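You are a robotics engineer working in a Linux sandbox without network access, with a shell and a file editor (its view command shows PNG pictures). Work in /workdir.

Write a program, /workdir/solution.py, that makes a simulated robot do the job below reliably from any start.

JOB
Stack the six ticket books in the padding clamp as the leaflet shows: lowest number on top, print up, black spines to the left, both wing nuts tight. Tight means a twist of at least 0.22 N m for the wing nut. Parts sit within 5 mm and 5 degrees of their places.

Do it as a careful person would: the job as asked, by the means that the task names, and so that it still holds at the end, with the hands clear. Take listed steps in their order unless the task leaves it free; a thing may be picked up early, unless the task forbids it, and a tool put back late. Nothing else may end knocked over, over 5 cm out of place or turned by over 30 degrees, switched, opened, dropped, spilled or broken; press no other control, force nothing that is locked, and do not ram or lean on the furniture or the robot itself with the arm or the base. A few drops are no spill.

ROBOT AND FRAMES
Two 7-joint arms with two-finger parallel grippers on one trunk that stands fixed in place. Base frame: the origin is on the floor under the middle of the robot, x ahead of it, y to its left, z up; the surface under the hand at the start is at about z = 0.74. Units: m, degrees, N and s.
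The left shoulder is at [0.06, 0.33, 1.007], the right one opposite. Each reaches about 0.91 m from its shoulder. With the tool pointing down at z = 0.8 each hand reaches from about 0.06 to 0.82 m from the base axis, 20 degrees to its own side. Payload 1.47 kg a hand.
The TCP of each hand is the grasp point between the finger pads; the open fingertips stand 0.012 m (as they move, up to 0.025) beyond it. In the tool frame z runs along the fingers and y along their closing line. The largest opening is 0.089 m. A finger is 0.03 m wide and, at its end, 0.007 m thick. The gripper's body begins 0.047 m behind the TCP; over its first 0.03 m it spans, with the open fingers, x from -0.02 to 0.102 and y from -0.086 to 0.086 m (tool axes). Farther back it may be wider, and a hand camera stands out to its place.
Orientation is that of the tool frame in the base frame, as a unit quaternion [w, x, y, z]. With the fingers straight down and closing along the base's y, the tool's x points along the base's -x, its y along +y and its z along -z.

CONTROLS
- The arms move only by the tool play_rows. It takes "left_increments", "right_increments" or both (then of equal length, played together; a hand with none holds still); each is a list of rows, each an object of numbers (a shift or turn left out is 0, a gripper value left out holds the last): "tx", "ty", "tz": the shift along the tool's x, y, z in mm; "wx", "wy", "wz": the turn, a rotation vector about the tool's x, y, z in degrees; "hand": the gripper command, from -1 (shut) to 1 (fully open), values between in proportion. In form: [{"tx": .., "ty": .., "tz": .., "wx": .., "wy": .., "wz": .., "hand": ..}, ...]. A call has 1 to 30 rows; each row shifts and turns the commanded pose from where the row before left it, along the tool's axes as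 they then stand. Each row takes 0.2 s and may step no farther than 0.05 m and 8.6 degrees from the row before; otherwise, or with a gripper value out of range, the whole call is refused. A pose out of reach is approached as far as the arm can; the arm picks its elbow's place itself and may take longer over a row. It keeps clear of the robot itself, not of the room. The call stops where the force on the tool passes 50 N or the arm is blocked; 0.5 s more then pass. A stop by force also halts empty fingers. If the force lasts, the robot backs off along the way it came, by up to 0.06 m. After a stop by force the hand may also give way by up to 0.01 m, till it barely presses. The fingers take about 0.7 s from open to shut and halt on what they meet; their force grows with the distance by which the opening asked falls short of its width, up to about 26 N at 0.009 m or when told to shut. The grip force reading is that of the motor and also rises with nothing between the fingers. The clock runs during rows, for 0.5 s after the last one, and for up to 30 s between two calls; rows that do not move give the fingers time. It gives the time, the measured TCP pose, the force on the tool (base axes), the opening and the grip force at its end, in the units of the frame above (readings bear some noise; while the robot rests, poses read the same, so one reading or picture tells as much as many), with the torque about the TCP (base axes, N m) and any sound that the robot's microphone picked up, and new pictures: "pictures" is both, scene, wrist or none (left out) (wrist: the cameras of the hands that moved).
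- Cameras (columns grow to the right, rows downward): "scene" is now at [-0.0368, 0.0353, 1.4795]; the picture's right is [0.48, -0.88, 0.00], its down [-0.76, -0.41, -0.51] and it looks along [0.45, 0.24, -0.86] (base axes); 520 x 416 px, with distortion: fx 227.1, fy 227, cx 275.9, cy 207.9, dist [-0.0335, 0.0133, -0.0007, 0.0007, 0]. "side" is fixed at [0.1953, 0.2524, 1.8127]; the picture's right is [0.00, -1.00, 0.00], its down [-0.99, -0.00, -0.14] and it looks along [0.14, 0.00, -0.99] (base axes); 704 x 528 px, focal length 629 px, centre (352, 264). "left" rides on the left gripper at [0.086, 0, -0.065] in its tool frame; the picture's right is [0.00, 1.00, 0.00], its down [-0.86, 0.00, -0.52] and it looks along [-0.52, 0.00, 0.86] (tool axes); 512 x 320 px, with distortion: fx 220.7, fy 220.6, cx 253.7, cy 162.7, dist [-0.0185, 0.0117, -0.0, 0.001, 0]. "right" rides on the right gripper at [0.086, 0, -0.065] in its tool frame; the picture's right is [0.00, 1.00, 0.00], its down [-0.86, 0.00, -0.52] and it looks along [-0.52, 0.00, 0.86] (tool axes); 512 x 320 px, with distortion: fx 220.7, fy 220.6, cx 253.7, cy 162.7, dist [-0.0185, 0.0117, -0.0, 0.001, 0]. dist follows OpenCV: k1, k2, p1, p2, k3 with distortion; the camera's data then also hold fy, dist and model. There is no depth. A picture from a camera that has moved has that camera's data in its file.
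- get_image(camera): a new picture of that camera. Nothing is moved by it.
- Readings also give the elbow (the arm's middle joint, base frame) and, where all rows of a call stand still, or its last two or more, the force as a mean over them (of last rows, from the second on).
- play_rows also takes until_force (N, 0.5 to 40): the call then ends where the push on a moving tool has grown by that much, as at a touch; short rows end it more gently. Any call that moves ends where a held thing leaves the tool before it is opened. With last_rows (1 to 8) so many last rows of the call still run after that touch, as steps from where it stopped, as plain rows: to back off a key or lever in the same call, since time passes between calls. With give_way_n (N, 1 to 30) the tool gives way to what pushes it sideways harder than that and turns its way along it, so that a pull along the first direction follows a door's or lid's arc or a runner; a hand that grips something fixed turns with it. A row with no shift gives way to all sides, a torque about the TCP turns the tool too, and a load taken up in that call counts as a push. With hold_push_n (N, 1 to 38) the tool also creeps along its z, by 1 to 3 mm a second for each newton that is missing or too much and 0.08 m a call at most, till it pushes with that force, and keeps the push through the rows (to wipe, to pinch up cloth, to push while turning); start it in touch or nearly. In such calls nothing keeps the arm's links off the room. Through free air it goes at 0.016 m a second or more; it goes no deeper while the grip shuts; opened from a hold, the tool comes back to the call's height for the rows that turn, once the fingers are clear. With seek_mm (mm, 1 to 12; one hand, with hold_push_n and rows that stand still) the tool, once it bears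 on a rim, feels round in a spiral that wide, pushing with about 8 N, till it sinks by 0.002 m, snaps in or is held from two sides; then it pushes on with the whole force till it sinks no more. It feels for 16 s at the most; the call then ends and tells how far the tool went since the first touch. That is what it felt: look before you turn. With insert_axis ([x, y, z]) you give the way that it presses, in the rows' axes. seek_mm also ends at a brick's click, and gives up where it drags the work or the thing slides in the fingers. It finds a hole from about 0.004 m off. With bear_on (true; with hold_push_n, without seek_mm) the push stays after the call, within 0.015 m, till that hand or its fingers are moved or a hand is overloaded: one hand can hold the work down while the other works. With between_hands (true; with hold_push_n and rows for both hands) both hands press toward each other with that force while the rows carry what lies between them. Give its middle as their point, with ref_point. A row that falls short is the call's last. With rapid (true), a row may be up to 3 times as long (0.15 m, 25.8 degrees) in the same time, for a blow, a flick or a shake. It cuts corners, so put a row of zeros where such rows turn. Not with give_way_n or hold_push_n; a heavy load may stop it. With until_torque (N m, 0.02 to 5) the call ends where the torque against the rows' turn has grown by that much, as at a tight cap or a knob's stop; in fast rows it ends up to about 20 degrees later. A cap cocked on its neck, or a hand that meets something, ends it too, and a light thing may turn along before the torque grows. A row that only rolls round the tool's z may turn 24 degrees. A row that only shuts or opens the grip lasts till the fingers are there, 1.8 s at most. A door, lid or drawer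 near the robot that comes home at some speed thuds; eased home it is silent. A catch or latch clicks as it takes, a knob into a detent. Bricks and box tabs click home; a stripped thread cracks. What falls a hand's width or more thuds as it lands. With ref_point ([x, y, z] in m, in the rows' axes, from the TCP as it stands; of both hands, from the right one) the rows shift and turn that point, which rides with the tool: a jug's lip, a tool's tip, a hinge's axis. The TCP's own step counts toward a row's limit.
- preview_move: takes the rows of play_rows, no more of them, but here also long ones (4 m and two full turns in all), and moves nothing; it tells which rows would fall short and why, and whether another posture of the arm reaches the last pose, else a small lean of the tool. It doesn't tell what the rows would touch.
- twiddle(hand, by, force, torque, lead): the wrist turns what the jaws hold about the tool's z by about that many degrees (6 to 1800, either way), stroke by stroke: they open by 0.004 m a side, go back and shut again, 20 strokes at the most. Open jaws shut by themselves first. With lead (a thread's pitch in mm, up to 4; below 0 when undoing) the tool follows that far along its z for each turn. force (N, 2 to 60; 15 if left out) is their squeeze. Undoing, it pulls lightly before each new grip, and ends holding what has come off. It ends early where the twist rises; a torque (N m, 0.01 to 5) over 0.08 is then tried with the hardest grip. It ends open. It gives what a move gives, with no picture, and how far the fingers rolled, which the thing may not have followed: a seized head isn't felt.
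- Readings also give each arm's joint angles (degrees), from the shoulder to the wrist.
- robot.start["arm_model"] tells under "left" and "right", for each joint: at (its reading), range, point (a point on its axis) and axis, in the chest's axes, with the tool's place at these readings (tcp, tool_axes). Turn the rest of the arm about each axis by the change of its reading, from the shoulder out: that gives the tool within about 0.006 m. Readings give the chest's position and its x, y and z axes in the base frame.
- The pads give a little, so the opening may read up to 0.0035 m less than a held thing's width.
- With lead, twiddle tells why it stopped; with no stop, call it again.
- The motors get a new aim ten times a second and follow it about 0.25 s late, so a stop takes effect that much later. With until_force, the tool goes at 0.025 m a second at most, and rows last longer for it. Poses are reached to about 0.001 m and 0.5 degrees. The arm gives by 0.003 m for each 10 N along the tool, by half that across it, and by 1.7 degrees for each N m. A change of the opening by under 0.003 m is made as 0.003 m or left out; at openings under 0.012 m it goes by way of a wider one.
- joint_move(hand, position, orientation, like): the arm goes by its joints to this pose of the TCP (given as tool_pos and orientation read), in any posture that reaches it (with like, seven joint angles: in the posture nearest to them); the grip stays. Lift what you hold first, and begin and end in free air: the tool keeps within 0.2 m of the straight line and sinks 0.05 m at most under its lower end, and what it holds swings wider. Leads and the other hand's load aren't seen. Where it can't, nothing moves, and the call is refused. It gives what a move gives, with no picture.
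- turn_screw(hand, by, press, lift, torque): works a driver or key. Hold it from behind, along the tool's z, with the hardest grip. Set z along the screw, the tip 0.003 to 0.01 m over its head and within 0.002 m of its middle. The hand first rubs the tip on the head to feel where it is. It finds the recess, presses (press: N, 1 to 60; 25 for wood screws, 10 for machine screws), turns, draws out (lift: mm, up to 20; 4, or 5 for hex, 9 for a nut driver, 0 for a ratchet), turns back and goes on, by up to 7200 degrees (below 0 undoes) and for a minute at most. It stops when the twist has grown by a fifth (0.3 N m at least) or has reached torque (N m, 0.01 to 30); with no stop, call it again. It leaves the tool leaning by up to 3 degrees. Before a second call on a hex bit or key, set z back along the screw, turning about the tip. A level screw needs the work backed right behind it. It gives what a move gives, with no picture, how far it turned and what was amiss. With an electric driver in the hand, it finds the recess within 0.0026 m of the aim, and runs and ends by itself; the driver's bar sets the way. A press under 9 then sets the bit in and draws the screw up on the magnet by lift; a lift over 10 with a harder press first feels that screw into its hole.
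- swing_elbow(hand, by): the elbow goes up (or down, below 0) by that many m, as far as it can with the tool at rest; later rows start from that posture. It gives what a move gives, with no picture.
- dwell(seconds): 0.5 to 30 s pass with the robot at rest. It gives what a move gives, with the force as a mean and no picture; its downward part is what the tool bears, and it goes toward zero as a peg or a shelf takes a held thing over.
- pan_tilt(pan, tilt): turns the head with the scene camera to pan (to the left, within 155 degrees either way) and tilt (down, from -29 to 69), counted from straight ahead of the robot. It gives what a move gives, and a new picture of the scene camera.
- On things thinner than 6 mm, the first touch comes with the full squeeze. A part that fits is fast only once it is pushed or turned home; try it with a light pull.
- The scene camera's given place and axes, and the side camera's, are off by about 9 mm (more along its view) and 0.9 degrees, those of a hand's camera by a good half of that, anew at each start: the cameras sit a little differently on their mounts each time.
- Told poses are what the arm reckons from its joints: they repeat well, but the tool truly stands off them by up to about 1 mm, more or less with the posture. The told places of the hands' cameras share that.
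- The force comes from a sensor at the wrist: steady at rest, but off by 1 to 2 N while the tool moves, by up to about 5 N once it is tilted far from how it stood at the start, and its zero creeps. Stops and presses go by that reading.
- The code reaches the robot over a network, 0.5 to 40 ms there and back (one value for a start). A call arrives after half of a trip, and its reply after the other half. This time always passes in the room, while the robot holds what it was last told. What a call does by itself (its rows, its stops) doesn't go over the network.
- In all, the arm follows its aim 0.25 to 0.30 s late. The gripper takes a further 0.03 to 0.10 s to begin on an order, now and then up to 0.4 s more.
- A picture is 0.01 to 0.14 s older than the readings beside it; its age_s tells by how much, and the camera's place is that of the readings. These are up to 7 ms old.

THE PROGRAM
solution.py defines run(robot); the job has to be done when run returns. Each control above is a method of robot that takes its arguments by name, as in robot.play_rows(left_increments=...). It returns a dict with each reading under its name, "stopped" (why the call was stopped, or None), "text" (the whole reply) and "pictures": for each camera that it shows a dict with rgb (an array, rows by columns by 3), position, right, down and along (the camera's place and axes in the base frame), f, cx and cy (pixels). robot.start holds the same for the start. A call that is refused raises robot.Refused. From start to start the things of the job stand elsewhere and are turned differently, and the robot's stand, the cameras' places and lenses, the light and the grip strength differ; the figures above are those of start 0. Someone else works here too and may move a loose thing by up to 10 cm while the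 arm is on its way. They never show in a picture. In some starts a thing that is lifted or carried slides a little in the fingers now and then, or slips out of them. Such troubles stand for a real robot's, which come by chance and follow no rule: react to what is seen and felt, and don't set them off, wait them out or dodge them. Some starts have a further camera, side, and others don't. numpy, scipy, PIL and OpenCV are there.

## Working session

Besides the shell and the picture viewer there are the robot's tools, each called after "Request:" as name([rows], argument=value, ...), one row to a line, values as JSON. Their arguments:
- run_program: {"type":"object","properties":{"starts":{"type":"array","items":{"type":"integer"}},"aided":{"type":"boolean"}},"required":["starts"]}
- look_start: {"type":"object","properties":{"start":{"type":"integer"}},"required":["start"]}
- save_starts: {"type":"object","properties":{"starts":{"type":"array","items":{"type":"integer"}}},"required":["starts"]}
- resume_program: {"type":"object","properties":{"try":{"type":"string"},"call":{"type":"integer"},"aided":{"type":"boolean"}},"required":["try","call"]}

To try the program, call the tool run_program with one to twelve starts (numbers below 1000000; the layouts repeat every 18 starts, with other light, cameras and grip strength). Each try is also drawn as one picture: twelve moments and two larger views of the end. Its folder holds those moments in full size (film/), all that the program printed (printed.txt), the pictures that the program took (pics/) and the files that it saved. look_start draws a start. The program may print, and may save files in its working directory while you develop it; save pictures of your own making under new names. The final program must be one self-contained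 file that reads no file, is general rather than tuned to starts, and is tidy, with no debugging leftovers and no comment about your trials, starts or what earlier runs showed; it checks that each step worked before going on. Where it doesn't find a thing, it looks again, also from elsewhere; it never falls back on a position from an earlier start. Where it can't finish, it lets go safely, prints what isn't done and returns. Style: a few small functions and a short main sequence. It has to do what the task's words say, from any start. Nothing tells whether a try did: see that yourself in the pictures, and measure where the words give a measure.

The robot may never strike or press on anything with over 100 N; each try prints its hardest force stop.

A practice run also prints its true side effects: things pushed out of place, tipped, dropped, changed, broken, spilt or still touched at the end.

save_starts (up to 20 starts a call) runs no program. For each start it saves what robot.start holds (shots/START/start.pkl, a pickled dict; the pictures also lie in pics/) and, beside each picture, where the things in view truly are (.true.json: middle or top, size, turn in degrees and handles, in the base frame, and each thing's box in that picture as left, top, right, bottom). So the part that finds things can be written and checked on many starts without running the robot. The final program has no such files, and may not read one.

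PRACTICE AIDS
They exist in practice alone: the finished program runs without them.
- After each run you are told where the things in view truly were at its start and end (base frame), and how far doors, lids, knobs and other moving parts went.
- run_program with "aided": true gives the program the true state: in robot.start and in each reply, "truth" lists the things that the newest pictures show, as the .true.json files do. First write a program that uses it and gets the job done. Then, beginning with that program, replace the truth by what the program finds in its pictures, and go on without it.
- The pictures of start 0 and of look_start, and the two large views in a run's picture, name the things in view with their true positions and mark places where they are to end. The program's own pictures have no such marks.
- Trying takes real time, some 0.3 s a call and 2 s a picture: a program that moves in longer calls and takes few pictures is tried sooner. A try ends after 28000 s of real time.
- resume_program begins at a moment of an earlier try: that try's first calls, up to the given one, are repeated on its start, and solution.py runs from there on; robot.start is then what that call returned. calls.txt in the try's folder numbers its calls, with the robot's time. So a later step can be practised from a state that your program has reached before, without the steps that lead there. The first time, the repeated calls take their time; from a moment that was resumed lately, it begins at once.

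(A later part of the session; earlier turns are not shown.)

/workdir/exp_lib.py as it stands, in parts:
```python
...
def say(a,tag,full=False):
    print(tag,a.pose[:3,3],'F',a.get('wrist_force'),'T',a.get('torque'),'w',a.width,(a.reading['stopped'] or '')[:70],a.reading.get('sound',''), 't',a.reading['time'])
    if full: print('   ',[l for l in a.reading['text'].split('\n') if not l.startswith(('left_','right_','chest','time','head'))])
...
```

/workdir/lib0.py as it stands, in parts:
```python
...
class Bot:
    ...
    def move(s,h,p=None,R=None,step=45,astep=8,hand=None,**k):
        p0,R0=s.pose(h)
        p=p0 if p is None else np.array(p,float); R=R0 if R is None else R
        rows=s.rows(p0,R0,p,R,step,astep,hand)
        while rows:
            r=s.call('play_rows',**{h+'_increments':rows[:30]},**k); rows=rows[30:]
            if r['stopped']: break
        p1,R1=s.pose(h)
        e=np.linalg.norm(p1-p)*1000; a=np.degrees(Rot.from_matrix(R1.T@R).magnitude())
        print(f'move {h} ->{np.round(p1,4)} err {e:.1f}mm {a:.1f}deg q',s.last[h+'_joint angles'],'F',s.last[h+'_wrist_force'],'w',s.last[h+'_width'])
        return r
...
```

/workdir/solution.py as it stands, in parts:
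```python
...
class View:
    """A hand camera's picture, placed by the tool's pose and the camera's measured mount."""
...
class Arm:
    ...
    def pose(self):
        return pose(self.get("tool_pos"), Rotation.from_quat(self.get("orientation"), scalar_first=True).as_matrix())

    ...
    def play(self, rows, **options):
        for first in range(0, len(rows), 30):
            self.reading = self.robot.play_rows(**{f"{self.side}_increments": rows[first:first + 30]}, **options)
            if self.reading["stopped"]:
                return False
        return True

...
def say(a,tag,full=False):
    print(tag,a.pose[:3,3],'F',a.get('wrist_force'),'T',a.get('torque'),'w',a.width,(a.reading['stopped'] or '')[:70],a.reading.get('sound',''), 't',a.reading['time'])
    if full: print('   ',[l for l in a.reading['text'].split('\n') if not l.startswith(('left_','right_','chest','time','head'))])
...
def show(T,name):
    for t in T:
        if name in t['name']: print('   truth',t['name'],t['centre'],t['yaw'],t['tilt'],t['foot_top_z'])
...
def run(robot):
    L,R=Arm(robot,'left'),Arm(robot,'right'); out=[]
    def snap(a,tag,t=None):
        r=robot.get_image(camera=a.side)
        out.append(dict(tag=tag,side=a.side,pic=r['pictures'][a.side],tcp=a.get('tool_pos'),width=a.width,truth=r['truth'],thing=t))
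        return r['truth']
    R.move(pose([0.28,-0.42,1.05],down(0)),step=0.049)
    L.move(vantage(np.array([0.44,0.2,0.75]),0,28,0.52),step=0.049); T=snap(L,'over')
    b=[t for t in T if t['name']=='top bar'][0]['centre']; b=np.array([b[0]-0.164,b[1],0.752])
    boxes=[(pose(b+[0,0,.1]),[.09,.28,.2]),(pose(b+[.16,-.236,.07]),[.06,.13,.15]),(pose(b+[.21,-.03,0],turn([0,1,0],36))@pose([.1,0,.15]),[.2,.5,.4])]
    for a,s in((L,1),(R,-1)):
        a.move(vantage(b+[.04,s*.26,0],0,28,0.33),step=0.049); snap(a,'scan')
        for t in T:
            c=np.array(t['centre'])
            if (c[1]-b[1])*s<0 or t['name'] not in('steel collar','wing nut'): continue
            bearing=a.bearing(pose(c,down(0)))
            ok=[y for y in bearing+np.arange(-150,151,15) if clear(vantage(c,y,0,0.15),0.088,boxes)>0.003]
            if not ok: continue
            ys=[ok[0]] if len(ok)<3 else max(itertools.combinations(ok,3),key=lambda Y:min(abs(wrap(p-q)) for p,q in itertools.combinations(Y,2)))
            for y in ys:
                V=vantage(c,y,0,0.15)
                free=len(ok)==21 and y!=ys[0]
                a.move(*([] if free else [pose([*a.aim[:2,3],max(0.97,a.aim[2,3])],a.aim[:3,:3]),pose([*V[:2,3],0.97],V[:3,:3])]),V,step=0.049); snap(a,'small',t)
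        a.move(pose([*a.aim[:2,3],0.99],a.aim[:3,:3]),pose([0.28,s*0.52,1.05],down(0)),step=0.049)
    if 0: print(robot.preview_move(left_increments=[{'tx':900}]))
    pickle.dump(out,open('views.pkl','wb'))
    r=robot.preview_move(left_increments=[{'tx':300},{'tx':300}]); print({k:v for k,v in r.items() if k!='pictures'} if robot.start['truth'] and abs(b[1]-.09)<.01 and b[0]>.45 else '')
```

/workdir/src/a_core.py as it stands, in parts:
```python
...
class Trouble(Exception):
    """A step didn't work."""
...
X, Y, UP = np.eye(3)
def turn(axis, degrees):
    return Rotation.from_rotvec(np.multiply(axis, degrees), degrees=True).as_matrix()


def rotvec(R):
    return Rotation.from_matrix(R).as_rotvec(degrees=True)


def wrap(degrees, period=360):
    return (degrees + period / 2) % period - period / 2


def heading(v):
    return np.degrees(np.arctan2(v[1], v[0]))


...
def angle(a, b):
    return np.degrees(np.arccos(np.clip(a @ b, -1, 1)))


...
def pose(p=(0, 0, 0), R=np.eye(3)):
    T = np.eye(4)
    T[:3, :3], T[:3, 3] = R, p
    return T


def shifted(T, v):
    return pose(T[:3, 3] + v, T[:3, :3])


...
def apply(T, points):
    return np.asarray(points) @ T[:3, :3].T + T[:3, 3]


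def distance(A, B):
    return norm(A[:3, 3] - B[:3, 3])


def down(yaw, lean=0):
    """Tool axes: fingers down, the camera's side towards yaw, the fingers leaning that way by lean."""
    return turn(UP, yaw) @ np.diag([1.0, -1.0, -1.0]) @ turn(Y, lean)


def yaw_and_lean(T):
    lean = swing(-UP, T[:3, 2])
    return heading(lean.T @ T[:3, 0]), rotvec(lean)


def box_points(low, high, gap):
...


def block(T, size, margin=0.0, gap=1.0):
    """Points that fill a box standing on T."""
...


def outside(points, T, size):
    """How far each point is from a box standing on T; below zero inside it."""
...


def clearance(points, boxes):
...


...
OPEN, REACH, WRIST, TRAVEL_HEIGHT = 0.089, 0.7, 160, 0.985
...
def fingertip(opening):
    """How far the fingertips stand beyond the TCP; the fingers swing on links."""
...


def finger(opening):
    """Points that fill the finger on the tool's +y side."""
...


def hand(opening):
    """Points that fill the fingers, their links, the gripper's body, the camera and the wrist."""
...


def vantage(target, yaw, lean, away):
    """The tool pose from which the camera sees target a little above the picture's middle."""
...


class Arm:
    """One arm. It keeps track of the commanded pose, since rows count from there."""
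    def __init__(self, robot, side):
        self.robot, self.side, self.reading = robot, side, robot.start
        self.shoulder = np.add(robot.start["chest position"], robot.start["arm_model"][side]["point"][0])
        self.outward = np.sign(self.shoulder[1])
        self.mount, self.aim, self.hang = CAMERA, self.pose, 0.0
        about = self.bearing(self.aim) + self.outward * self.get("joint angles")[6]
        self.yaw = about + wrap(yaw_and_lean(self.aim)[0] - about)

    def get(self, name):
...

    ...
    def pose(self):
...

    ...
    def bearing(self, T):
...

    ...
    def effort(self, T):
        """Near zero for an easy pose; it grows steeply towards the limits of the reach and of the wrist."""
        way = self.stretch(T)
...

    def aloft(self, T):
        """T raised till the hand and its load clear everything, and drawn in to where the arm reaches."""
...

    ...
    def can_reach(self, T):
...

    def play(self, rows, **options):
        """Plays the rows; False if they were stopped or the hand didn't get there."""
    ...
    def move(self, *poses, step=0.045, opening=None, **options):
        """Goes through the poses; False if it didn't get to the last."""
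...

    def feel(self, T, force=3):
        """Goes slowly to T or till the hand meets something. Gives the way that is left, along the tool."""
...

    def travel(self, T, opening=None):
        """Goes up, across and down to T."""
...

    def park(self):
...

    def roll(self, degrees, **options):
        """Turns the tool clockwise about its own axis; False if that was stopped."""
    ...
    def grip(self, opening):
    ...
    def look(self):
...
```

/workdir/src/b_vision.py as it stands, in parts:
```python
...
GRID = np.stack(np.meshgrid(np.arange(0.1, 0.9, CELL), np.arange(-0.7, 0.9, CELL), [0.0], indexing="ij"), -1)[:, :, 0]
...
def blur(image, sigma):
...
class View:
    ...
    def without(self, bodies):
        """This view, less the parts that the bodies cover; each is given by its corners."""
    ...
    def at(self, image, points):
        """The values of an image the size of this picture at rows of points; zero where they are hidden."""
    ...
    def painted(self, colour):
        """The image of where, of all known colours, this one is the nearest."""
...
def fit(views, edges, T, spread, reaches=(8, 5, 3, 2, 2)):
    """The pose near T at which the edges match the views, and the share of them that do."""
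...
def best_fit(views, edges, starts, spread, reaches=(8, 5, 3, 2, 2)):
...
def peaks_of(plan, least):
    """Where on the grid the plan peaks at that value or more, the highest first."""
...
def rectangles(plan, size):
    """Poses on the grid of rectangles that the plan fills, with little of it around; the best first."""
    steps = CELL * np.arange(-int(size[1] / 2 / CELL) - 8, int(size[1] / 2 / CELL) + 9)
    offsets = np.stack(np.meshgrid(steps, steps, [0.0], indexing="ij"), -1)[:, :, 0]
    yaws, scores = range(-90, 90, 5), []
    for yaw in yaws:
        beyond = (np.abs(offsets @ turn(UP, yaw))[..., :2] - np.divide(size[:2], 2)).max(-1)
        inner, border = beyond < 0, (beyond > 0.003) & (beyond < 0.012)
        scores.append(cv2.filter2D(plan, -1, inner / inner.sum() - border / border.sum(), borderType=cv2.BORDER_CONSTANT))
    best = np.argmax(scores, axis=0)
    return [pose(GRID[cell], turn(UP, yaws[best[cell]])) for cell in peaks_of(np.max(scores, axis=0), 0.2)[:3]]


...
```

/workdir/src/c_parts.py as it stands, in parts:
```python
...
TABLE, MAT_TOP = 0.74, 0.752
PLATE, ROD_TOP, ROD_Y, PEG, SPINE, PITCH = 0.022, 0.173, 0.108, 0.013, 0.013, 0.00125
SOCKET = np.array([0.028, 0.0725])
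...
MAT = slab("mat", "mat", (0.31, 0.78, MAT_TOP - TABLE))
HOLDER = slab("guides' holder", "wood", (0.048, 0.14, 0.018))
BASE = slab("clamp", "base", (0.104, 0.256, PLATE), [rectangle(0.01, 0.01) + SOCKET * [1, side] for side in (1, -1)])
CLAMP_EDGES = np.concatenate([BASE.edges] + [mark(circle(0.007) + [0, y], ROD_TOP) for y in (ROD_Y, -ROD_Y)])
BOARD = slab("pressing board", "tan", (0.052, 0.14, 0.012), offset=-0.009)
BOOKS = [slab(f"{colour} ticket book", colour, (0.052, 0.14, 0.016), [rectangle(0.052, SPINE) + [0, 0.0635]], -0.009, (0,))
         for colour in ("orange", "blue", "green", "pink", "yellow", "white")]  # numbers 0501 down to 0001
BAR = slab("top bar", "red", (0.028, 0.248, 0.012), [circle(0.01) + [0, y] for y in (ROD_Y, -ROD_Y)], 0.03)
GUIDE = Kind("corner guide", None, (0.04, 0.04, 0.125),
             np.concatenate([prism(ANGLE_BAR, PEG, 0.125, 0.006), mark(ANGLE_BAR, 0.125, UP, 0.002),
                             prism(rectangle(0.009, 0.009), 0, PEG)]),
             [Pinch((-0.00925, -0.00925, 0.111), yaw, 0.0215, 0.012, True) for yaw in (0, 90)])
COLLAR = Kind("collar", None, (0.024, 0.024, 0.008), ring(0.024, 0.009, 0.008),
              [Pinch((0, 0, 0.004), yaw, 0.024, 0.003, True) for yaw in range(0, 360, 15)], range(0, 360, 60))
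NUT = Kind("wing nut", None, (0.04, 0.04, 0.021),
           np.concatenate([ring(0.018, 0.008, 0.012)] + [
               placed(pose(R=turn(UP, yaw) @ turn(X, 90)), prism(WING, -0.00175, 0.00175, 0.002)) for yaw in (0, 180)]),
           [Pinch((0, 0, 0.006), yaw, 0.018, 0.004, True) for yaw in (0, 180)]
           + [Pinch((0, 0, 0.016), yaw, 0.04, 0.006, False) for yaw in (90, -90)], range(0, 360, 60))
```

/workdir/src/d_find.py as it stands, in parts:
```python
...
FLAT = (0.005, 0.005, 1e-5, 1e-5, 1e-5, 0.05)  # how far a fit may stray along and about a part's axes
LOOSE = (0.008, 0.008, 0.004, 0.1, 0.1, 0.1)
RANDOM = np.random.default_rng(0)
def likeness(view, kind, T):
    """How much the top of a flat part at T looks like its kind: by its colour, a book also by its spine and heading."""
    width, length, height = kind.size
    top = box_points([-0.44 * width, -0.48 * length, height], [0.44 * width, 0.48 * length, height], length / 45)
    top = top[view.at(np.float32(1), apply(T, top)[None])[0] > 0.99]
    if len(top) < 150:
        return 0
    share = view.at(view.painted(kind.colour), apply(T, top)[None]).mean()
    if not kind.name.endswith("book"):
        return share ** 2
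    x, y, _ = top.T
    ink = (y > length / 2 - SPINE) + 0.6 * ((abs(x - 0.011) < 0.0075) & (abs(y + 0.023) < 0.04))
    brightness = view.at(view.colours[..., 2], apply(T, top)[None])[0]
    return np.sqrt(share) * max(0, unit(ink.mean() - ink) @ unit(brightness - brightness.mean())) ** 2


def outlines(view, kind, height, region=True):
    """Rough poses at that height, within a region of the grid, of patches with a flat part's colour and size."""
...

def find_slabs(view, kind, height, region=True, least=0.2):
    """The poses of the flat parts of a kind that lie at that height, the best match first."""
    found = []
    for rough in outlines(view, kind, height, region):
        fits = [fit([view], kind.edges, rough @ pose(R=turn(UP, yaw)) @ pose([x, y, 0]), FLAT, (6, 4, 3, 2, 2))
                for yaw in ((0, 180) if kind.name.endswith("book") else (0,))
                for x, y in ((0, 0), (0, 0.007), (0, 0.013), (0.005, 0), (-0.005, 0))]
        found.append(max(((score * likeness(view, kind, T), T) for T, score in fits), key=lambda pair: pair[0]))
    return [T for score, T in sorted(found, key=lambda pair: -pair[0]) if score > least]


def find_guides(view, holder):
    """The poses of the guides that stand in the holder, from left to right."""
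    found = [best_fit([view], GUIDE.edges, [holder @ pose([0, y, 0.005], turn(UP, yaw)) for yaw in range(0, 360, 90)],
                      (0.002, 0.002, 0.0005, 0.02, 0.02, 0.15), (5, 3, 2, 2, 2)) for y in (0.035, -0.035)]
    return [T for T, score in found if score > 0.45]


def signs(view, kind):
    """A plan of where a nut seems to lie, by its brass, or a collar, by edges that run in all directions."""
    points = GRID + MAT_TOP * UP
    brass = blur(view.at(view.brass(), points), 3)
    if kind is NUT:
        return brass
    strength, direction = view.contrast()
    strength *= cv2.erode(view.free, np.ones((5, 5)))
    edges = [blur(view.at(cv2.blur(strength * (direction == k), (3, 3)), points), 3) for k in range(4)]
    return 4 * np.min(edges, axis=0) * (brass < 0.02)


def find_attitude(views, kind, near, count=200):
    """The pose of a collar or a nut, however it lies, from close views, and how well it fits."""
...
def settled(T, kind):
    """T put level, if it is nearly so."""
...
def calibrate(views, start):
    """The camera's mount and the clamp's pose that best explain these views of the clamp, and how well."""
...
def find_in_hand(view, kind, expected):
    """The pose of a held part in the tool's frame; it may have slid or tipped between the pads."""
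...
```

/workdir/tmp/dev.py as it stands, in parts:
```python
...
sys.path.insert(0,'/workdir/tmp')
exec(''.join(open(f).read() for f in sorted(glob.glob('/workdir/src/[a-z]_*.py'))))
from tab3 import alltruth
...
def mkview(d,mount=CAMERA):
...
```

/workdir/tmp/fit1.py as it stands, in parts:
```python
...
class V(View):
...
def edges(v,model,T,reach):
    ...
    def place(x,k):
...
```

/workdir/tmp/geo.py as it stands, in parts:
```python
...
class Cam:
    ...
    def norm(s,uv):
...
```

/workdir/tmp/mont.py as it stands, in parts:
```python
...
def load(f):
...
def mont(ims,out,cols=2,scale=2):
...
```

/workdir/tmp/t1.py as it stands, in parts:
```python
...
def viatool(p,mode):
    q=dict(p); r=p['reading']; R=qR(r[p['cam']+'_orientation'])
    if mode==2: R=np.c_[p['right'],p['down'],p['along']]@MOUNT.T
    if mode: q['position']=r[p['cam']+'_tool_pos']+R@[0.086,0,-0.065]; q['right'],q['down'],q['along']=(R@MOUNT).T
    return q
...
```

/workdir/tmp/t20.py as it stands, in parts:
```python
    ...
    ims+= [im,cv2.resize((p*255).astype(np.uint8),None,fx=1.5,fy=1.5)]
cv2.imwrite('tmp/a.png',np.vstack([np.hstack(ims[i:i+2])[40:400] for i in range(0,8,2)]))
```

```bash
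cd /workdir && python - <<'E'
def sub(f,a,b):
    s=open(f).read(); assert s.count(a)==1,(f,a,s.count(a)); open(f,'w').write(s.replace(a,b))
sub('src/b_vision.py',"peaks_of(np.max(scores, axis=0), 0.2)[:3]","peaks_of(blur(np.max(scores, axis=0), 1), 0.2)[:3]")
f='src/d_find.py'
sub(f,"return np.sqrt(share) * max(0,","return 1.6 * np.sqrt(share) * max(0,")
sub(f,"region=True, least=0.2)","region=True, least=0.33)")
s=open(f).read()
a=s.index('def find_guides'); b=s.index('def signs')
s=s[:a]+'''def find_guides(view, holders):
    """The one of these holder poses that has guides standing in it, and the guides' poses."""
    def guide_in(socket):
        starts = [socket @ pose(R=turn(UP, yaw)) for yaw in range(0, 360, 90)]
        return best_fit([view], GUIDE.edges, starts, (0.002, 0.002, 0.0005, 0.02, 0.02, 0.15), (5, 3, 2, 2, 2))

    found = [[guide_in(holder @ pose([0, y, 0.005])) for y in (0.035, -0.035)] for holder in holders]
    best = np.argmax([first[1] + second[1] for first, second in found])
    return holders[best], [T for T, score in found[best] if score > 0.45]


'''+s[b:]
open(f,'w').write(s)
E
cat > src/e_plan.py <<'E'


# ---------------------------------------------------------------- choosing a grasp

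LEANS = range(-30, 61, 15)
Item = namedtuple("Item", "kind T views")
# held: the part's pose in the tool's frame. goal: its pose in the clamp's frame, or None to set it down for a new grip.
Plan = namedtuple("Plan", "cost arm item pinch held goal")


def middle(kind, T):
    return apply(T, kind.size[2] / 2 * UP)


def crowding(tool, opening, boxes):
    """Near zero if the hand has room between the boxes; it grows steeply as it comes to touch one."""
    return np.exp(min(-clearance(apply(tool, hand(opening)), boxes) / 0.0015, 12))


def grasps(kind, T):
    """The pinches that the hand can lean to for the part at T, each with the tool's pose."""
    for pinch in kind.pinches:
        square = T @ pose(pinch.centre, down(pinch.yaw))
        frames = [square]
        if kind in (COLLAR, NUT) and abs(square[2, 1]) < 0.42:
            frames += [pose(square[:3, 3], down(heading(square[:3, 1]) + 90, lean)) @ pose(slide * X)
                       for lean in LEANS for slide in (0, 0.01, -0.01)]
        for frame in frames:
            if -0.55 < frame[2, 0] < 0.87 and abs(frame[2, 1]) < 0.42 and frame[2, 2] < 0:
                final = pinch.final and angle(frame[:3, 2], square[:3, 2]) < 3
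                yield pinch._replace(final=final), frame @ pose((pinch.bite - fingertip(pinch.width)) * UP)


def sunk(tool, pinch, mat):
    """How far the tool has to come back along its axis for the fingers to clear the mat and the table."""
    side = np.r_[finger(pinch.width), finger(pinch.opening)]
    points = apply(tool, np.r_[side, side * [1, -1, 1]])
    over_mat = (abs(apply(inv(mat), points)[:, :2]) < np.divide(MAT.size[:2], 2) + 0.002).all(1)
    return max(0, (np.where(over_mat, MAT_TOP, TABLE) + 0.0005 - points[:, 2]).max() / -tool[2, 2])


def landing(kind, pinch, held):
    """How badly a held part lands when it is set down at the best lean of the tool, and that lean."""
    def badness(up):
        drop = (apply(held, kind.edges[:, 0]) @ up).min() - (finger(pinch.width) @ up).min()
        return angle(held[:3, 2], up) / 30 + max(0, drop) / 0.02

    return min((badness(down(0, lean)[2]), lean) for lean in LEANS)
E
cat > src/f_bench.py <<'E'


# ---------------------------------------------------------------- the work

CORE = (0.062, 0.15, 0.134)  # the guides and the stack between them
OVERVIEWS = ((-0.06, 0, 0, 28, 0.48), (-0.05, 0.22, 0, 28, 0.42), (-0.05, -0.22, 0, 28, 0.42),
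             (0.06, 0, 90, 28, 0.42), (0.06, 0, -90, 28, 0.42), (-0.16, 0, 0, 20, 0.5))
TIGHT = 0.36


class Bench:
    """The two arms and what is known of the things before them."""

    def __init__(self, robot):
        self.robot, self.arms, self.active = robot, [Arm(robot, side) for side in ("left", "right")], None
        self.clamp, self.mat, self.holder, self.items = None, None, None, []

    def go(self, arm, T, opening=OPEN):
        """Brings an arm to T, with the other one out of its way."""
        if arm is not self.active:
            next(other for other in self.arms if other is not arm).park()
            self.active = arm
        arm.travel(T, opening)

    def look_from(self, arm, T):
        self.go(arm, T)
        return arm.look()

    def overviews(self, centre):
        """Views of the mat around centre, one after another."""
        for x, y, *how in OVERVIEWS:
            target = apply(centre, [x, y, 0.012])
            yield self.look_from(self.arms[int(target[1] < 0)], vantage(target, *how))

    def obstacles(self, but=np.zeros(3)):
        """Boxes around the things on the mat, but for those around that point."""
        boxes = [(self.clamp, size) for size in (BASE.size, CORE, (0.04, 0.256, ROD_TOP + 0.012))]
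        boxes += [(self.holder, HOLDER.size)] if self.holder is not None else []
        boxes += [(item.T, item.kind.size) for item in self.items]
        return [box for box in boxes if outside(but, *box) > 0]

    def hindrance(self, tool, opening, boxes):
        """The hand's crowding, and some more where it comes into the slope of the leaflet behind the mat."""
        slope = self.mat @ pose([0.175, 0, 0], turn(Y, 36)) @ pose(0.2 * X)
        return crowding(tool, opening, boxes) + min(0.8, crowding(tool, opening, [(slope, (0.4, 0.6, 0.4))]))

    def views_around(self, arms, target, aways, leans):
        """Views of target from these distances, from sides as different as there is room for."""
        def cost(arm, tool):
            alike = sum(np.exp(-norm(rotvec(view.tool[:3, :3].T @ tool[:3, :3])) / 60) for view in views)
            return arm.effort(tool) + self.hindrance(tool, OPEN, self.obstacles(target)) + 3 * alike + (arm is not self.active)

        views = []
        for away in aways:
            options = [(arm, vantage(target, yaw, lean, away)) for arm in arms for yaw in range(0, 360, 30) for lean in leans]
            views.append(self.look_from(*min(options, key=lambda option: cost(*option))))
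        return views

    def survey(self):
        """Finds the clamp and the mat, and measures on the clamp how each hand's camera is mounted."""
        head = self.robot.start["pictures"]["scene"]
        gaze = np.add(head["position"], np.multiply(head["along"], (TABLE - head["position"][2]) / head["along"][2]))
        for view in self.overviews(pose(gaze + 0.05 * X)):
            clamps, mats = find_slabs(view, BASE, MAT_TOP), find_slabs(view, MAT, TABLE, least=0.08)
            if clamps and mats:
                break
        else:
            raise Trouble("the clamp is not to be seen")
        self.clamp, self.mat = clamps[0], mats[0]
        for arm in self.arms:
            views = self.views_around([arm], apply(self.clamp, 0.05 * UP), (0.3, 0.3, 0.42, 0.3), (0, 25, 50))
            starts = [shifted(self.clamp, shift) for shift in 0.008 * np.array([0 * X, X, -X, Y, -Y])]
            arm.mount, self.clamp, score = max((calibrate(views, start) for start in starts), key=lambda found: found[2])
            if score < 0.5:
                raise Trouble(f"the {arm.side} camera's views of the clamp don't agree")

    def sight_clamp(self, view):
        """Measures the clamp's pose anew."""
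        view = view.without([block(self.clamp @ pose(PLATE * UP), np.subtract(CORE, PLATE * UP))])
        clamp, score = fit([view], CLAMP_EDGES, self.clamp, FLAT, (5, 3, 2, 2))
        if score < 0.4:
            clamp, score = best_fit([view], CLAMP_EDGES, [clamp] + outlines(view, BASE, MAT_TOP), FLAT)
        if score > 0.4:
            self.clamp = clamp
        return score > 0.4

    def spot_guides(self, view):
        on_mat = outside(GRID + (TABLE + 0.006) * UP, self.mat, MAT.size) < -0.003
        holders = find_slabs(view, HOLDER, MAT_TOP, on_mat, 0.1)
        if not holders:
            return []
        view, = self.views_around(self.arms, apply(holders[0], 0.07 * UP), [0.3], [28])
        self.holder, guides = find_guides(view, [fit([view], HOLDER.edges, T, FLAT)[0] for T in holders])
        return [Item(GUIDE, T, [view]) for T in guides]

    def spot_slabs(self, view, wanted, level):
        """All flat parts on the mat; but if the wanted one lies on the stack at that level, that one alone."""
        on_stack = outside(GRID + (MAT_TOP + 0.05) * UP, self.clamp, np.add(CORE, 0.06)) < 0
        stacked = [T for T in find_slabs(view, wanted, level, on_stack) if outside(T[:3, 3], self.clamp, (0.1, 0.1, 0.2)) < 0]
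        if stacked:
            return [Item(wanted, stacked[0], [view])]
        view = view.without([block(self.clamp, CORE)])
        return [Item(kind, T, [view]) for kind in (BOARD, *BOOKS, BAR) for T in find_slabs(view, kind, MAT_TOP)]

    def spot_small(self, view, wanted):
        """What seem to be collars and nuts; the first that proves to be a wanted one has its views."""
        view = view.without(block(*box, 0.004) for box in self.obstacles())
        near_mat = outside(GRID + (TABLE + 0.006) * UP, self.mat, np.add(MAT.size, 0.2 * (X + Y))) < 0
        self.items = [Item(kind, pose(GRID[cell] + MAT_TOP * UP), []) for kind in (COLLAR, NUT)
                      for cell in peaks_of(signs(view, kind) * near_mat, 0.15)[:4]]
        for item in (item for item in self.items if item.kind is wanted):
            near = middle(wanted, item.T)
            views = self.views_around(self.arms, near, (0.26, 0.19, 0.16), [0])
            T, score = find_attitude(views, wanted, near - 0.004 * UP)
            if score > 0.45:
                return [Item(wanted, settled(T, wanted), views)] + [other for other in self.items if other is not item]
        return []

    def find(self, kind, level):
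        """The loose parts of a kind, and the overview in which they showed."""
        for view in self.overviews(self.mat):
            self.items = []
            self.sight_clamp(view)
            self.mat = fit([view], MAT.edges, self.mat, FLAT)[0]
            if kind is GUIDE:
                self.items = self.spot_guides(view)
            elif kind in (COLLAR, NUT):
                self.items = self.spot_small(view, kind)
            else:
                self.items = self.spot_slabs(view, kind, level)
            items = [item for item in self.items if item.kind is kind and item.views]
            if items:
                return items, view
        raise Trouble(f"no {kind.name} is to be seen")

    def options(self, item, places):
        """Every plan for bringing the item to one of the places."""
        kind, boxes = item.kind, self.obstacles(middle(item.kind, item.T))
        for pinch, tool in grasps(kind, item.T):
            back = sunk(tool, pinch, self.mat)
            tool = tool @ pose(-back * UP)
            held = inv(tool) @ item.T
            cost = self.hindrance(tool, pinch.opening, boxes) + np.exp(min((back - pinch.bite) / 0.001 - 1, 12))
            for arm in self.arms:
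                taking = cost + arm.effort(tool) + 0.05 * (arm is not self.active)
                yield Plan(taking + 1.3 + landing(kind, pinch, held)[0], arm, item, pinch, held, None)
                for goal in (place @ pose(R=turn(UP, yaw)) for place in places for yaw in kind.turns if pinch.final):
                    yield Plan(taking + arm.effort(self.clamp @ goal @ inv(held)), arm, item, pinch, held, goal)

    def choose(self, items, places, whim):
        """The best plan that the arm can follow; whim lets chance have a say."""
        plans = [plan for item in items for plan in self.options(item, places)]
        for plan in sorted(plans, key=lambda plan: plan.cost + whim * RANDOM.random())[:40]:
            ends = [plan.item.T] + ([] if plan.goal is None else [self.clamp @ plan.goal])
            if all(plan.arm.can_reach(T @ inv(plan.held)) for T in ends):
                return plan
        raise Trouble(f"the {items[0].kind.name} is out of reach")

    def take(self, plan):
        """Looks once more from just above, and takes the part. Gives the part's pose in the tool's frame."""
        arm, (kind, T, views), pinch = plan.arm, plan.item, plan.pinch
        self.go(arm, T @ inv(plan.held) @ pose(-0.06 * UP), pinch.opening)
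        view = arm.look()
        seen, score = fit([view], kind.edges, settled(fit([*views, view], kind.edges, T, LOOSE)[0], kind), FLAT, (4, 3, 2, 2))
        if score < 0.4 or norm(middle(kind, seen) - middle(kind, T)) > 0.012:
            raise Trouble(f"the {kind.name} is not where it was")
        tool = seen @ inv(plan.held)
        tool = tool @ pose(-sunk(tool, pinch, self.mat) * UP)
        arm.move(tool @ pose(-0.03 * UP))
        if arm.feel(tool, 4) > pinch.bite + 0.002:
            raise Trouble(f"something is in the fingers' way to the {kind.name}")
        held = inv(arm.pose) @ seen
        arm.grip(0)
        if abs(arm.opening + 0.0015 - pinch.width) > 0.004:
            raise Trouble(f"the fingers missed the {kind.name}")
        arm.source, arm.hang = arm.pose, max(0, held[2, 3] - 0.04)
        return held

    def release(self, arm, opening):
        arm.grip(opening)
        arm.source, arm.hang = None, 0.0

    def let_go(self):
        """Puts back what the hand still holds, opens it and raises it."""
        arm = self.active
        if arm.source is not None and arm.opening > 0.005:
            arm.move(arm.aloft(arm.aim), arm.aloft(arm.source), shifted(arm.source, 0.04 * UP))
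            arm.feel(arm.source)
        self.release(arm, min(max(arm.opening + 0.01, 0.04), OPEN))
        arm.move(arm.aloft(arm.aim))

    def set_aside(self, plan, held, view):
        """Sets the held part down, as level as can be, on a bare spot of the mat."""
        def cost(T):
            tool, footprint = T @ inv(held), block(pose(T[:3, 3], turn(UP, 0)), kind.size, 0.025, 0.012)
            bare = view.at(view.painted("mat"), (footprint * [1, 1, 0] + MAT_TOP * UP)[None]).mean()
            return (arm.effort(tool) + self.hindrance(tool, pinch.opening, boxes) + 20 * (1 - bare)
                    + 5 * abs(distance(T, self.clamp) - 0.2))

        arm, kind, pinch = plan.arm, plan.item.kind, plan.pinch
        boxes, lean = self.obstacles(middle(kind, plan.item.T)), landing(kind, pinch, held)[1]
        turned = [pose(R=down(yaw, lean) @ held[:3, :3]) for yaw in ((90, -90, 0) if kind in (COLLAR, NUT) else (90, -90))]
        spots = apply(self.mat, box_points([-0.11, -0.33, MAT.size[2]], [0.11, 0.33, MAT.size[2]], 0.03)[::2])
        lowest = np.r_[apply(held, kind.edges[:, 0]), finger(pinch.opening)] @ down(0, lean)[2] - held[:3, 3] @ down(0, lean)[2]
        tool = min((shifted(T, spot - lowest.min() * UP) for T in turned for spot in spots), key=cost) @ inv(held)
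        arm.travel(shifted(tool, 0.02 * UP))
        arm.feel(shifted(tool, -0.001 * UP), 2.5)
        self.release(arm, pinch.opening)
        arm.move(arm.aim @ pose(-0.04 * UP))

    def insert(self, plan, held, goal):
        """Lowers the held part to goal by feel; where it catches, looks at it again and tries a little aside."""
        arm, kind = plan.arm, plan.item.kind
        for offset in 0.001 * np.array([0 * X, Y, -Y, -X, X]):
            arm.travel(arm.aloft(goal @ inv(held)))
            held, score = find_in_hand(arm.look(), kind, held)
            slid = norm((held - plan.held)[:2, 3]) > (0.0025 if goal[2, 3] < 0.87 and kind is not GUIDE else 0.008)
            if score < 0.3 or slid or angle(held[:3, 2], -UP) > 8:
                raise Trouble(f"the {kind.name} has slid in the fingers")
            tool = shifted(goal, offset - 0.002 * UP) @ inv(held)
            arm.move(shifted(tool, (MAT_TOP + ROD_TOP + 0.006 - goal[2, 3]) * UP))
            if arm.feel(tool, 2.5) > 0.005 and kind in (COLLAR, NUT):
                arm.play([{}] * 3, hold_push_n=4, seek_mm=4)
            if arm.pose[2, 3] < tool[2, 3] + 0.005:
                return
        raise Trouble(f"the {kind.name} doesn't go in")

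    def push_home(self, arm, level):
        """Pushes the top layer back against the guides with the outside of a finger."""
        x, y, _ = apply(inv(self.clamp), arm.aim[:3, 3])
        height = level + 0.003 + fingertip(0.06)
        before, behind = (shifted(arm.aim, self.clamp[:3, :3] @ [end - x, 0, height - arm.aim[2, 3]]) for end in (-0.085, -0.072))
        arm.move(shifted(arm.aim, 0.025 * UP), shifted(before, 0.022 * UP), before, step=0.02)
        arm.feel(behind, 6)
        arm.move(before)

    def put(self, plan, held):
        """Puts the held part in its place. Low in the clamp, the camera only clears the guides with a layer set forward."""
        arm, kind, goal = plan.arm, plan.item.kind, self.clamp @ plan.goal
        layer = kind in (BOARD, *BOOKS)
        low = layer and goal[2, 3] < 0.81
        self.insert(plan, held, shifted(goal, -(0.01 if low else 0.002 * layer) * self.clamp[:3, 0]))
        self.release(arm, plan.pinch.opening)
        if low:
            self.push_home(arm, goal[2, 3])

    def check(self, plan):
        """Looks whether the part sits in its place."""
        arm, kind, goal = plan.arm, plan.item.kind, self.clamp @ plan.goal
        for yaw in (yaw_and_lean(arm.aim)[0], 0):
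            view = self.look_from(arm, arm.aloft(vantage(middle(kind, goal), yaw, 0, 0.2)))
            T, score = fit([view], kind.edges, goal, FLAT)
            if kind.colour:
                score *= likeness(view, kind, T)
            if score > 0.35 and distance(T, goal) < 0.004 and (kind is NUT or angle(T[:3, 0], goal[:3, 0]) < 4):
                return
        raise Trouble(f"the {kind.name} doesn't sit in its place")

    def install(self, kind, *places):
        """Brings a part of this kind to each of the places, given in the clamp's frame."""
        failures = 0
        for _ in range(12 * len(places)):
            try:
                items, view = self.find(kind, MAT_TOP + places[0][2, 3])
                plan = self.choose(items, places, 0.4 * failures)
                if plan.goal is None:
                    self.set_aside(plan, self.take(plan), view)
                    continue
                yaw = yaw_and_lean(self.clamp @ plan.goal @ inv(plan.held))[0]
                if not self.sight_clamp(self.look_from(plan.arm, vantage(apply(self.clamp, 0.07 * UP), yaw, 0, 0.29))):
                    raise Trouble("the clamp is not where it was")
                self.put(plan, self.take(plan))
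                self.check(plan)
                places, failures = [place for place in places if distance(place, plan.goal) > 0.01], 0
                if not places:
                    return
            except Trouble as trouble:
                print(f"Trying again: {trouble}")
                failures += 1
                self.let_go()
        raise Trouble(f"the {kind.name} could not be put in its place")

    def wind(self, arm, nut, strokes):
        """Turns a nut down by that many half turns at most, with the fingers astride its wings. True once it is tight."""
        centre = nut[:3, 3] + (0.0135 + fingertip(0.012)) * UP
        end = arm.bearing(pose(centre, down(0))) - 100
        start = end + 170 + wrap(heading(nut[:3, 0]) - end - 170, 180)
        self.go(arm, pose(centre + 0.015 * UP, down(start)), 0.05)
        for stroke in range(strokes):
            if stroke:
                start = end + 180
                arm.roll(arm.yaw - start)
            arm.move(pose(centre - stroke * PITCH / 2 * UP, down(start)))
            zero = arm.get("torque")[2]
            arm.grip(0.012)
            stopped = not arm.roll(start - end + 16, until_torque=0.12)
            for _ in range(20 * stopped):
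                if arm.get("torque")[2] - zero < TIGHT:
                    arm.roll(1.5)
            twist = arm.get("torque")[2] - zero
            arm.grip(0.05)
            if stopped:
                break
        return twist >= TIGHT

    def tighten(self, seats):
        """Runs the nuts down by turns, to keep the bar level, till both hold the twist."""
        arm = min(self.arms, key=lambda arm: max(arm.effort(self.clamp @ seat @ pose(R=down(0))) for seat in seats))
        tight = []
        for seat in list(seats) * 15:
            view = self.look_from(arm, vantage(apply(self.clamp @ seat, 0.01 * UP), 0, 0, 0.18))
            starts = [self.clamp @ seat @ pose(rise * UP, turn(UP, yaw)) for rise in (0.001, 0.005) for yaw in range(0, 180, 20)]
            nut, score = best_fit([view], NUT.edges, starts, (0.0005, 0.0005, 0.003, 0.01, 0.01, 0.2), (4, 3, 2, 2))
            if score < 0.35:
                raise Trouble("a wing nut is not on its rod")
            rise = nut[2, 3] - (self.clamp @ seat)[2, 3]
            tight.append(self.wind(arm, nut, int(np.clip(rise / (PITCH / 2), 1, 6))) and rise < 0.003)
            if tight[-2:] == [True, True]:
                return
        raise Trouble("the wing nuts don't get tight")


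def steps():
    """The leaflet's steps: each kind of part with its places in the clamp's frame."""
    yield GUIDE, [pose([*SOCKET * [1, side], PLATE - PEG], turn(UP, yaw)) for side, yaw in ((1, 0), (-1, -90))]
    level = PLATE
    for kind in (BOARD, *BOOKS, BOARD, BAR):
        yield kind, [pose(level * UP)]
        level += kind.size[2]
    yield COLLAR, [pose([0, y, level]) for y in (ROD_Y, -ROD_Y)]
    yield NUT, [pose([0, y, ROD_TOP - 0.005]) for y in (ROD_Y, -ROD_Y)]


def run(robot):
    bench, left = Bench(robot), list(steps())
    try:
        bench.survey()
        while left:
            bench.install(left[0][0], *left[0][1])
            left.pop(0)
        bench.tighten([pose([0, y, SEAT]) for y in (ROD_Y, -ROD_Y)])
        print("The books are stacked in the clamp and both wing nuts are tight.")
    except (Trouble, robot.Refused) as trouble:
        print(f"Stopped: {trouble}. Not done: {', '.join([kind.name for kind, _ in left] + ['tightening the nuts'])}.")
        bench.let_go()
    bench.active.park()
E
sed -i 's/^PLATE, ROD_TOP, ROD_Y, PEG, SPINE, PITCH = .*/PLATE, SEAT, ROD_TOP, ROD_Y, PEG, SPINE, PITCH = 0.022, 0.162, 0.173, 0.108, 0.013, 0.013, 0.00125/' src/c_parts.py
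sed -i 's/self.mount, self.aim, self.hang = CAMERA, self.pose, 0.0/self.mount, self.aim, self.source, self.hang = CAMERA, self.pose, None, 0.0/' src/a_core.py
grep -n "torque\|^[0-9]" runs/019_start5/printed.txt | head -12 | cut -c1-260; tail -12 runs/019_start5/printed.txt | cut -c1-400
```

```text
1:0 0.108 yaw -194 dt 4.1 [0.4183 0.3479 0.951 ] F [0.2, -0.3, -0.2] T [-0.02, 0.06, 0.04] w 0.0124   t 713.3
2:0 -0.108 yaw -194 dt 3.3 [0.4176 0.1324 0.9517] F [0.2, -0.2, -0.1] T [0.01, 0.06, 0.05] w 0.0128   t 725.2
4:1 0.108 yaw -194 dt 4.2 [0.419  0.3481 0.951 ] F [0.1, -1.0, -0.3] T [-0.03, 0.05, 0.05] w 0.0128   t 738.2
5:1 -0.108 yaw -186 dt 3.5 [0.4183 0.1325 0.9504] F [0.5, -0.6, -0.1] T [-0.03, 0.07, 0.15] w 0.0092 stopped in row 10 (left hand): the torque grew by the amount asked; th  t 750.3
8:2 0.108 yaw -41 dt 1.2 [0.421  0.3467 0.9504] F [4.6, -2.0, 0.0] T [-0.08, -0.08, 0.18] w 0.0136 stopped in row 4 (left hand): the torque grew by the amount asked; the  t 764.9
10:2 -0.108 yaw -17 dt 1.0 [0.4197 0.1329 0.9498] F [5.6, -0.5, -0.1] T [-0.04, 0.0, 0.32] w 0.016 stopped in row 3 (left hand): the torque grew by the amount asked; the  t 776.1
0 0.108 yaw -194 dt 4.1 [0.4183 0.3479 0.951 ] F [0.2, -0.3, -0.2] T [-0.02, 0.06, 0.04] w 0.0124   t 713.3
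0 -0.108 yaw -194 dt 3.3 [0.4176 0.1324 0.9517] F [0.2, -0.2, -0.1] T [0.01, 0.06, 0.05] w 0.0128   t 725.2
[('top b', [0.418, 0.24, 0.899], -90.0), ('wing ', [0.418, 0.348, 0.923], -178.0), ('wing ', [0.418, 0.132, 0.923], 2.0), ('paddi', [0.418, 0.24, 0.839], -90.0)]
1 0.108 yaw -194 dt 4.2 [0.419  0.3481 0.951 ] F [0.1, -1.0, -0.3] T [-0.03, 0.05, 0.05] w 0.0128   t 738.2
1 -0.108 yaw -186 dt 3.5 [0.4183 0.1325 0.9504] F [0.5, -0.6, -0.1] T [-0.03, 0.07, 0.15] w 0.0092 stopped in row 10 (left hand): the torque grew by the amount asked; th  t 750.3
-192:0.04/0.5/0.0124 -196:0.62/0.5/0.0151
[('top b', [0.418, 0.24, 0.898], -90.0), ('wing ', [0.418, 0.348, 0.923], 2.0), ('wing ', [0.418, 0.132, 0.923], -176.0), ('paddi', [0.418, 0.24, 0.839], -90.0)]
2 0.108 yaw -41 dt 1.2 [0.421  0.3467 0.9504] F [4.6, -2.0, 0.0] T [-0.08, -0.08, 0.18] w 0.0136 stopped in row 4 (left hand): the torque grew by the amount asked; the  t 764.9
-46:0.55/5.5/0.0163
2 -0.108 yaw -17 dt 1.0 [0.4197 0.1329 0.9498] F [5.6, -0.5, -0.1] T [-0.04, 0.0, 0.32] w 0.016 stopped in row 3 (left hand): the torque grew by the amount asked; the  t 776.1
-23:0.72/2.7/0.0192 -29:0.87/4.7/0.0216 -35:0.91/4.9/0.0245 -42:-0.01/0.9/0.0116 -48:0.0/1.1/0.0116 -54:-0.01/2.9/0.0121 -60:0.01/3.5/0.0121 -66:0.0/3.3/0.0121 -72:-0.01/3.2/0.0121 -78:0.0/3.4/0.0121 -84:0.0/3.4/0.0121 -90:0.0/4.8/0.0124 -96:0.0/4.0/0.0121 -102:0.0/5.3/0.0124 -108:0.0/5.3/0.0124 -114:0.0/3.8/0.0121 -120:-0.02/3.0/0.0121 -126:-0.02/3.0/0.0121 -132:-0.01/3.4/0.0121 -138:-0.02/3.1/0.
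[('top b', [0.412, 0.24, 0.898], -93.0), ('wing ', [0.418, 0.348, 0.923], -26.0), ('wing ', [0.407, 0.132, 0.923], -179.0), ('paddi', [0.412, 0.24, 0.839], -93.0)]
```

```bash
cd /workdir && cat > src/zz_hooks.py <<'E'


# ================================================================ DEV HOOKS
import pickle, base64, os, time, traceback
np.set_printoptions(precision=1, suppress=True, linewidth=200)
_S = dict(calls=0, t=0.0, views=0, tag='')
def _log(*a):
    with open('log.txt', 'a') as f: print(f"{_S['calls']:4d} {_S['t']:6.1f}", *a, file=f)
def _p(T):
    return f"({T[0,3]*1e3:.1f} {T[1,3]*1e3:.1f} {T[2,3]*1e3:.1f} y{heading(T[:3,0]):.1f} t{angle(T[:3,2],UP):.1f})"
class _Proxy:
    def __init__(self, robot): self._r, self.start, self.Refused = robot, robot.start, robot.Refused
    def __getattr__(self, name):
        f = getattr(self._r, name)
        def g(**k):
            r = f(**k); _S['calls'] += 1; _S['t'] = r.get('time', _S['t'])
            side = 'left' if 'left_increments' in k else 'right'
            if name == 'play_rows' and (r['stopped'] or r.get('sound')):
                _log('     STOP', side, str(r['stopped'])[:110], r.get('sound') or '', r[side + '_tool_pos'], 'F', r[side + '_wrist_force'], 'w', r[side + '_width'])
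            if name == 'play_rows' and 'seek_mm' in k: _log('     seek', r[side + '_tool_pos'], [l[:200] for l in r['text'].split('\n') if not l.startswith(('left_', 'right_', 'chest', 'time', 'head'))])
            return r
        return g
def _wrap(owner, name, after=None, before=None):
    f = owner[name] if isinstance(owner, dict) else getattr(owner, name)
    def g(*a, **k):
        if before: before(*a, **k)
        r = f(*a, **k)
        if after: after(r, *a, **k)
        return r
    owner.__setitem__(name, g) if isinstance(owner, dict) else setattr(owner, name, g)
_look = Arm.look
def _look2(arm):
    pic = arm.robot.get_image(camera=arm.side)["pictures"][arm.side]; _S['views'] += 1
    import sys
    tag = '/'.join(sys._getframe(k).f_code.co_name for k in range(1, 5) if sys._getframe(k).f_code.co_name not in ('g', 'look_from'))
    d = dict(pic=dict(pic, rgb=cv2.imencode('.png', pic['rgb'])[1]), tcp=arm.get('tool_pos'), width=arm.opening, mount=arm.mount, side=arm.side, n=_S['views'], tag=tag, call=_S['calls'])
    with open('views.pks', 'ab') as f: pickle.dump(d, f)
    v = View(pic, arm); v.n = _S['views']
    _log(f"   view {v.n} {tag} {arm.side} yaw {yaw_and_lean(arm.pose)[0]:.0f} lean {norm(yaw_and_lean(arm.pose)[1]):.0f}", arm.pose[:3, 3] * 1e3)
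    return v
Arm.look = _look2
def _fitlog(r, views, edges, *a, **k):
    import sys
    who = sys._getframe(2).f_code.co_name
    if who in ('take', 'check', 'sight_clamp', 'tighten', 'guide_in', 'guides', 'straighten'): _log(f"      fit {who} {_p(r[0])} {r[1]:.2f}")
G = globals()
_wrap(G, 'fit', _fitlog); _wrap(G, 'best_fit', _fitlog)
_wrap(G, 'calibrate', lambda r, *a: _log('      calib', (r[0] - CAMERA)[:3, 3] * 1e3, _p(r[1]), f'{r[2]:.2f}'))
_wrap(G, 'find_in_hand', lambda r, v, kind, e: _log('      in hand', (r[0] - e)[:3, 3] * 1e3, rotvec(r[0][:3, :3] @ e[:3, :3].T), f'{r[1]:.2f}'))
_wrap(G, 'find_attitude', lambda r, v, kind, *a: _log('      attitude', kind.name, _p(r[0]), f'{r[1]:.2f}'))
_wrap(Arm, 'feel', lambda r, arm, *a: _log(f'      feel left {r*1e3:.1f}', arm.pose[:3, 3] * 1e3, 'F', arm.get('wrist_force')))
_wrap(Arm, 'grip', lambda r, arm, o: o == 0 and _log('      grip', arm.opening, 'F', arm.get('wrist_force')))
_wrap(Arm, 'can_reach', lambda r, arm, T: r or _log('      cannot reach', arm.side, _p(T)))
_wrap(Bench, 'choose', lambda p, *a: _log(f"  plan {p.item.kind.name} {p.arm.side} cost {p.cost:.2f} at {_p(p.item.T)} tool {_p(p.item.T @ inv(p.held))} w{p.pinch.width} ->", 'ASIDE' if p.goal is None else _p(p.goal)))
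_wrap(Bench, 'find', lambda r, b, *a: _log('  items', ' '.join(i.kind.name.split()[0] + _p(i.T) for i in b.items)))
_wrap(Bench, 'wind', lambda r, b, arm, nut, n: _log('  wind', n, r, 'yaw', round(arm.yaw)))
_wrap(Arm, 'roll', lambda r, arm, d, **k: (abs(d) < 3 or k) and _log(f'      roll {d:.0f}', r, arm.get('torque'), arm.get('wrist_force'), arm.opening))
def _state(b, *a):
    name = a[0].name if hasattr(a[0], 'name') else 'tighten'
    _log('STEP', name)
    st = dict(bench={k: v for k, v in b.__dict__.items() if k not in ('robot', 'arms', 'active', 'items')}, active=b.arms.index(b.active), S=dict(_S), name=name,
              arms=[{k: (v if k != 'reading' else {q: w for q, w in v.items() if q not in ('pictures', 'truth')}) for k, v in a.__dict__.items() if k != 'robot'} for a in b.arms])
    with open('states.pks', 'ab') as f: pickle.dump(st, f)
_wrap(Bench, 'install', before=_state); _wrap(Bench, 'tighten', before=_state)
_print = print
def print(*a, **k):
    if 'file' not in k: _log('PRINT', *a); a = (f"[{_S['calls']}]",) + tuple(str(x)[:150] for x in a)
    _print(*a, **k)
_run, _steps = run, steps
def run(robot):
    global steps
    if globals().get('_RESUME'):
        st, index = pickle.loads(base64.b64decode(_RESUME))
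        def init(b, robot):
            b.robot, b.items, b.arms = robot, [], []
            b.__dict__.update(st['bench'])
            for d in st['arms']:
                a = Arm.__new__(Arm); a.__dict__.update(d); a.robot = robot; b.arms.append(a)
            b.active = b.arms[st['active']]
        Bench.__init__, Bench.survey = init, lambda b: None
        _S.update(st['S']); steps = lambda: list(_steps())[index:]
    t0 = time.time()
    exec(globals().get('_EXTRA', ''), globals())
    try: _run(_Proxy(robot))
    except Exception: _log(traceback.format_exc()); _print(traceback.format_exc()[-700:])
    _print(f"sim {_S['t']:.0f}s calls {_S['calls']} views {_S['views']} real {time.time()-t0:.0f}s cpu {time.process_time():.0f}s")
E
cat > build.py <<'E'
"""python build.py final | dev [resume RUN INDEX] [extra FILE]"""
import sys,glob,pickle,base64
src=''.join(open(f).read() for f in sorted(glob.glob('/workdir/src/[a-z]_*.py')))
a=sys.argv[1:]
def loadall(f):
    out=[]; f=open(f,'rb')
    while True:
        try: out.append(pickle.load(f))
        except EOFError: return out
if a[0]=='dev':
    src+=open('/workdir/src/zz_hooks.py').read()
    if 'resume' in a:
        k=a.index('resume'); run,index=a[k+1],int(a[k+2]); S=loadall(f'/workdir/runs/{run}/states.pks'); st=S[int(a[k+3]) if len(a)>k+3 and a[k+3].isdigit() else index]
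        src+=f"_RESUME={base64.b64encode(pickle.dumps((st,index)))!r}\n"; print('resume',st['name'],'at call',st['S']['calls'],'t',st['S']['t'])
    if 'extra' in a: src+=f"_EXTRA={open(a[a.index('extra')+1]).read()!r}\n"
open('/workdir/solution.py','w').write(src); compile(src,'s','exec'); print(len(src.split('\n')),'lines')
E
cat >> tmp/dev.py <<'E'
def loadall(f):
    out=[]; f=open(f,'rb')
    while True:
        try: out.append(pickle.load(f))
        except EOFError: return out
class Run:
    def __init__(s,name):
        s.dir=sorted(glob.glob(f'/workdir/runs/{name}'))[-1]; s.D={d['n']:d for d in loadall(s.dir+'/views.pks')}
        try: s.S=loadall(s.dir+'/states.pks')
        except OSError: s.S=[]
    def rgb(s,n): return cv2.imdecode(s.D[n]['pic']['rgb'],1)
    def __getitem__(s,n):
        d=s.D[n]; return mkview(dict(d,pic=dict(d['pic'],rgb=s.rgb(n))),d['mount'])
def P(x,y,z,yaw=0): return pose(np.array([x,y,z])/1e3,turn(UP,yaw))
def _p(T): return f"({T[0,3]*1e3:.1f} {T[1,3]*1e3:.1f} {T[2,3]*1e3:.1f} y{heading(T[:3,0]):.1f} t{angle(T[:3,2],UP):.1f})"
E
cat > tmp/show.py <<'E'
from dev import *
r=Run(sys.argv[1]); ns=list(map(int,sys.argv[2:])); ims=[]
for n in ns:
    im=r.rgb(n)[:,:,::-1].copy(); cv2.putText(im,f"{n} {r.D[n]['tag'][:30]}",(4,14),0,.45,(0,255,255),1); ims.append(im)
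mont(ims,'tmp/a.png',2 if len(ns)<=4 else 3,1.5 if len(ns)<=4 else 1)
E
cat > tmp/ex_short.py <<'E'
steps = lambda: list(_steps())[:3]
Bench.tighten = lambda b, s: None
E
python build.py dev extra tmp/ex_short.py
```

```text
1091 lines
```

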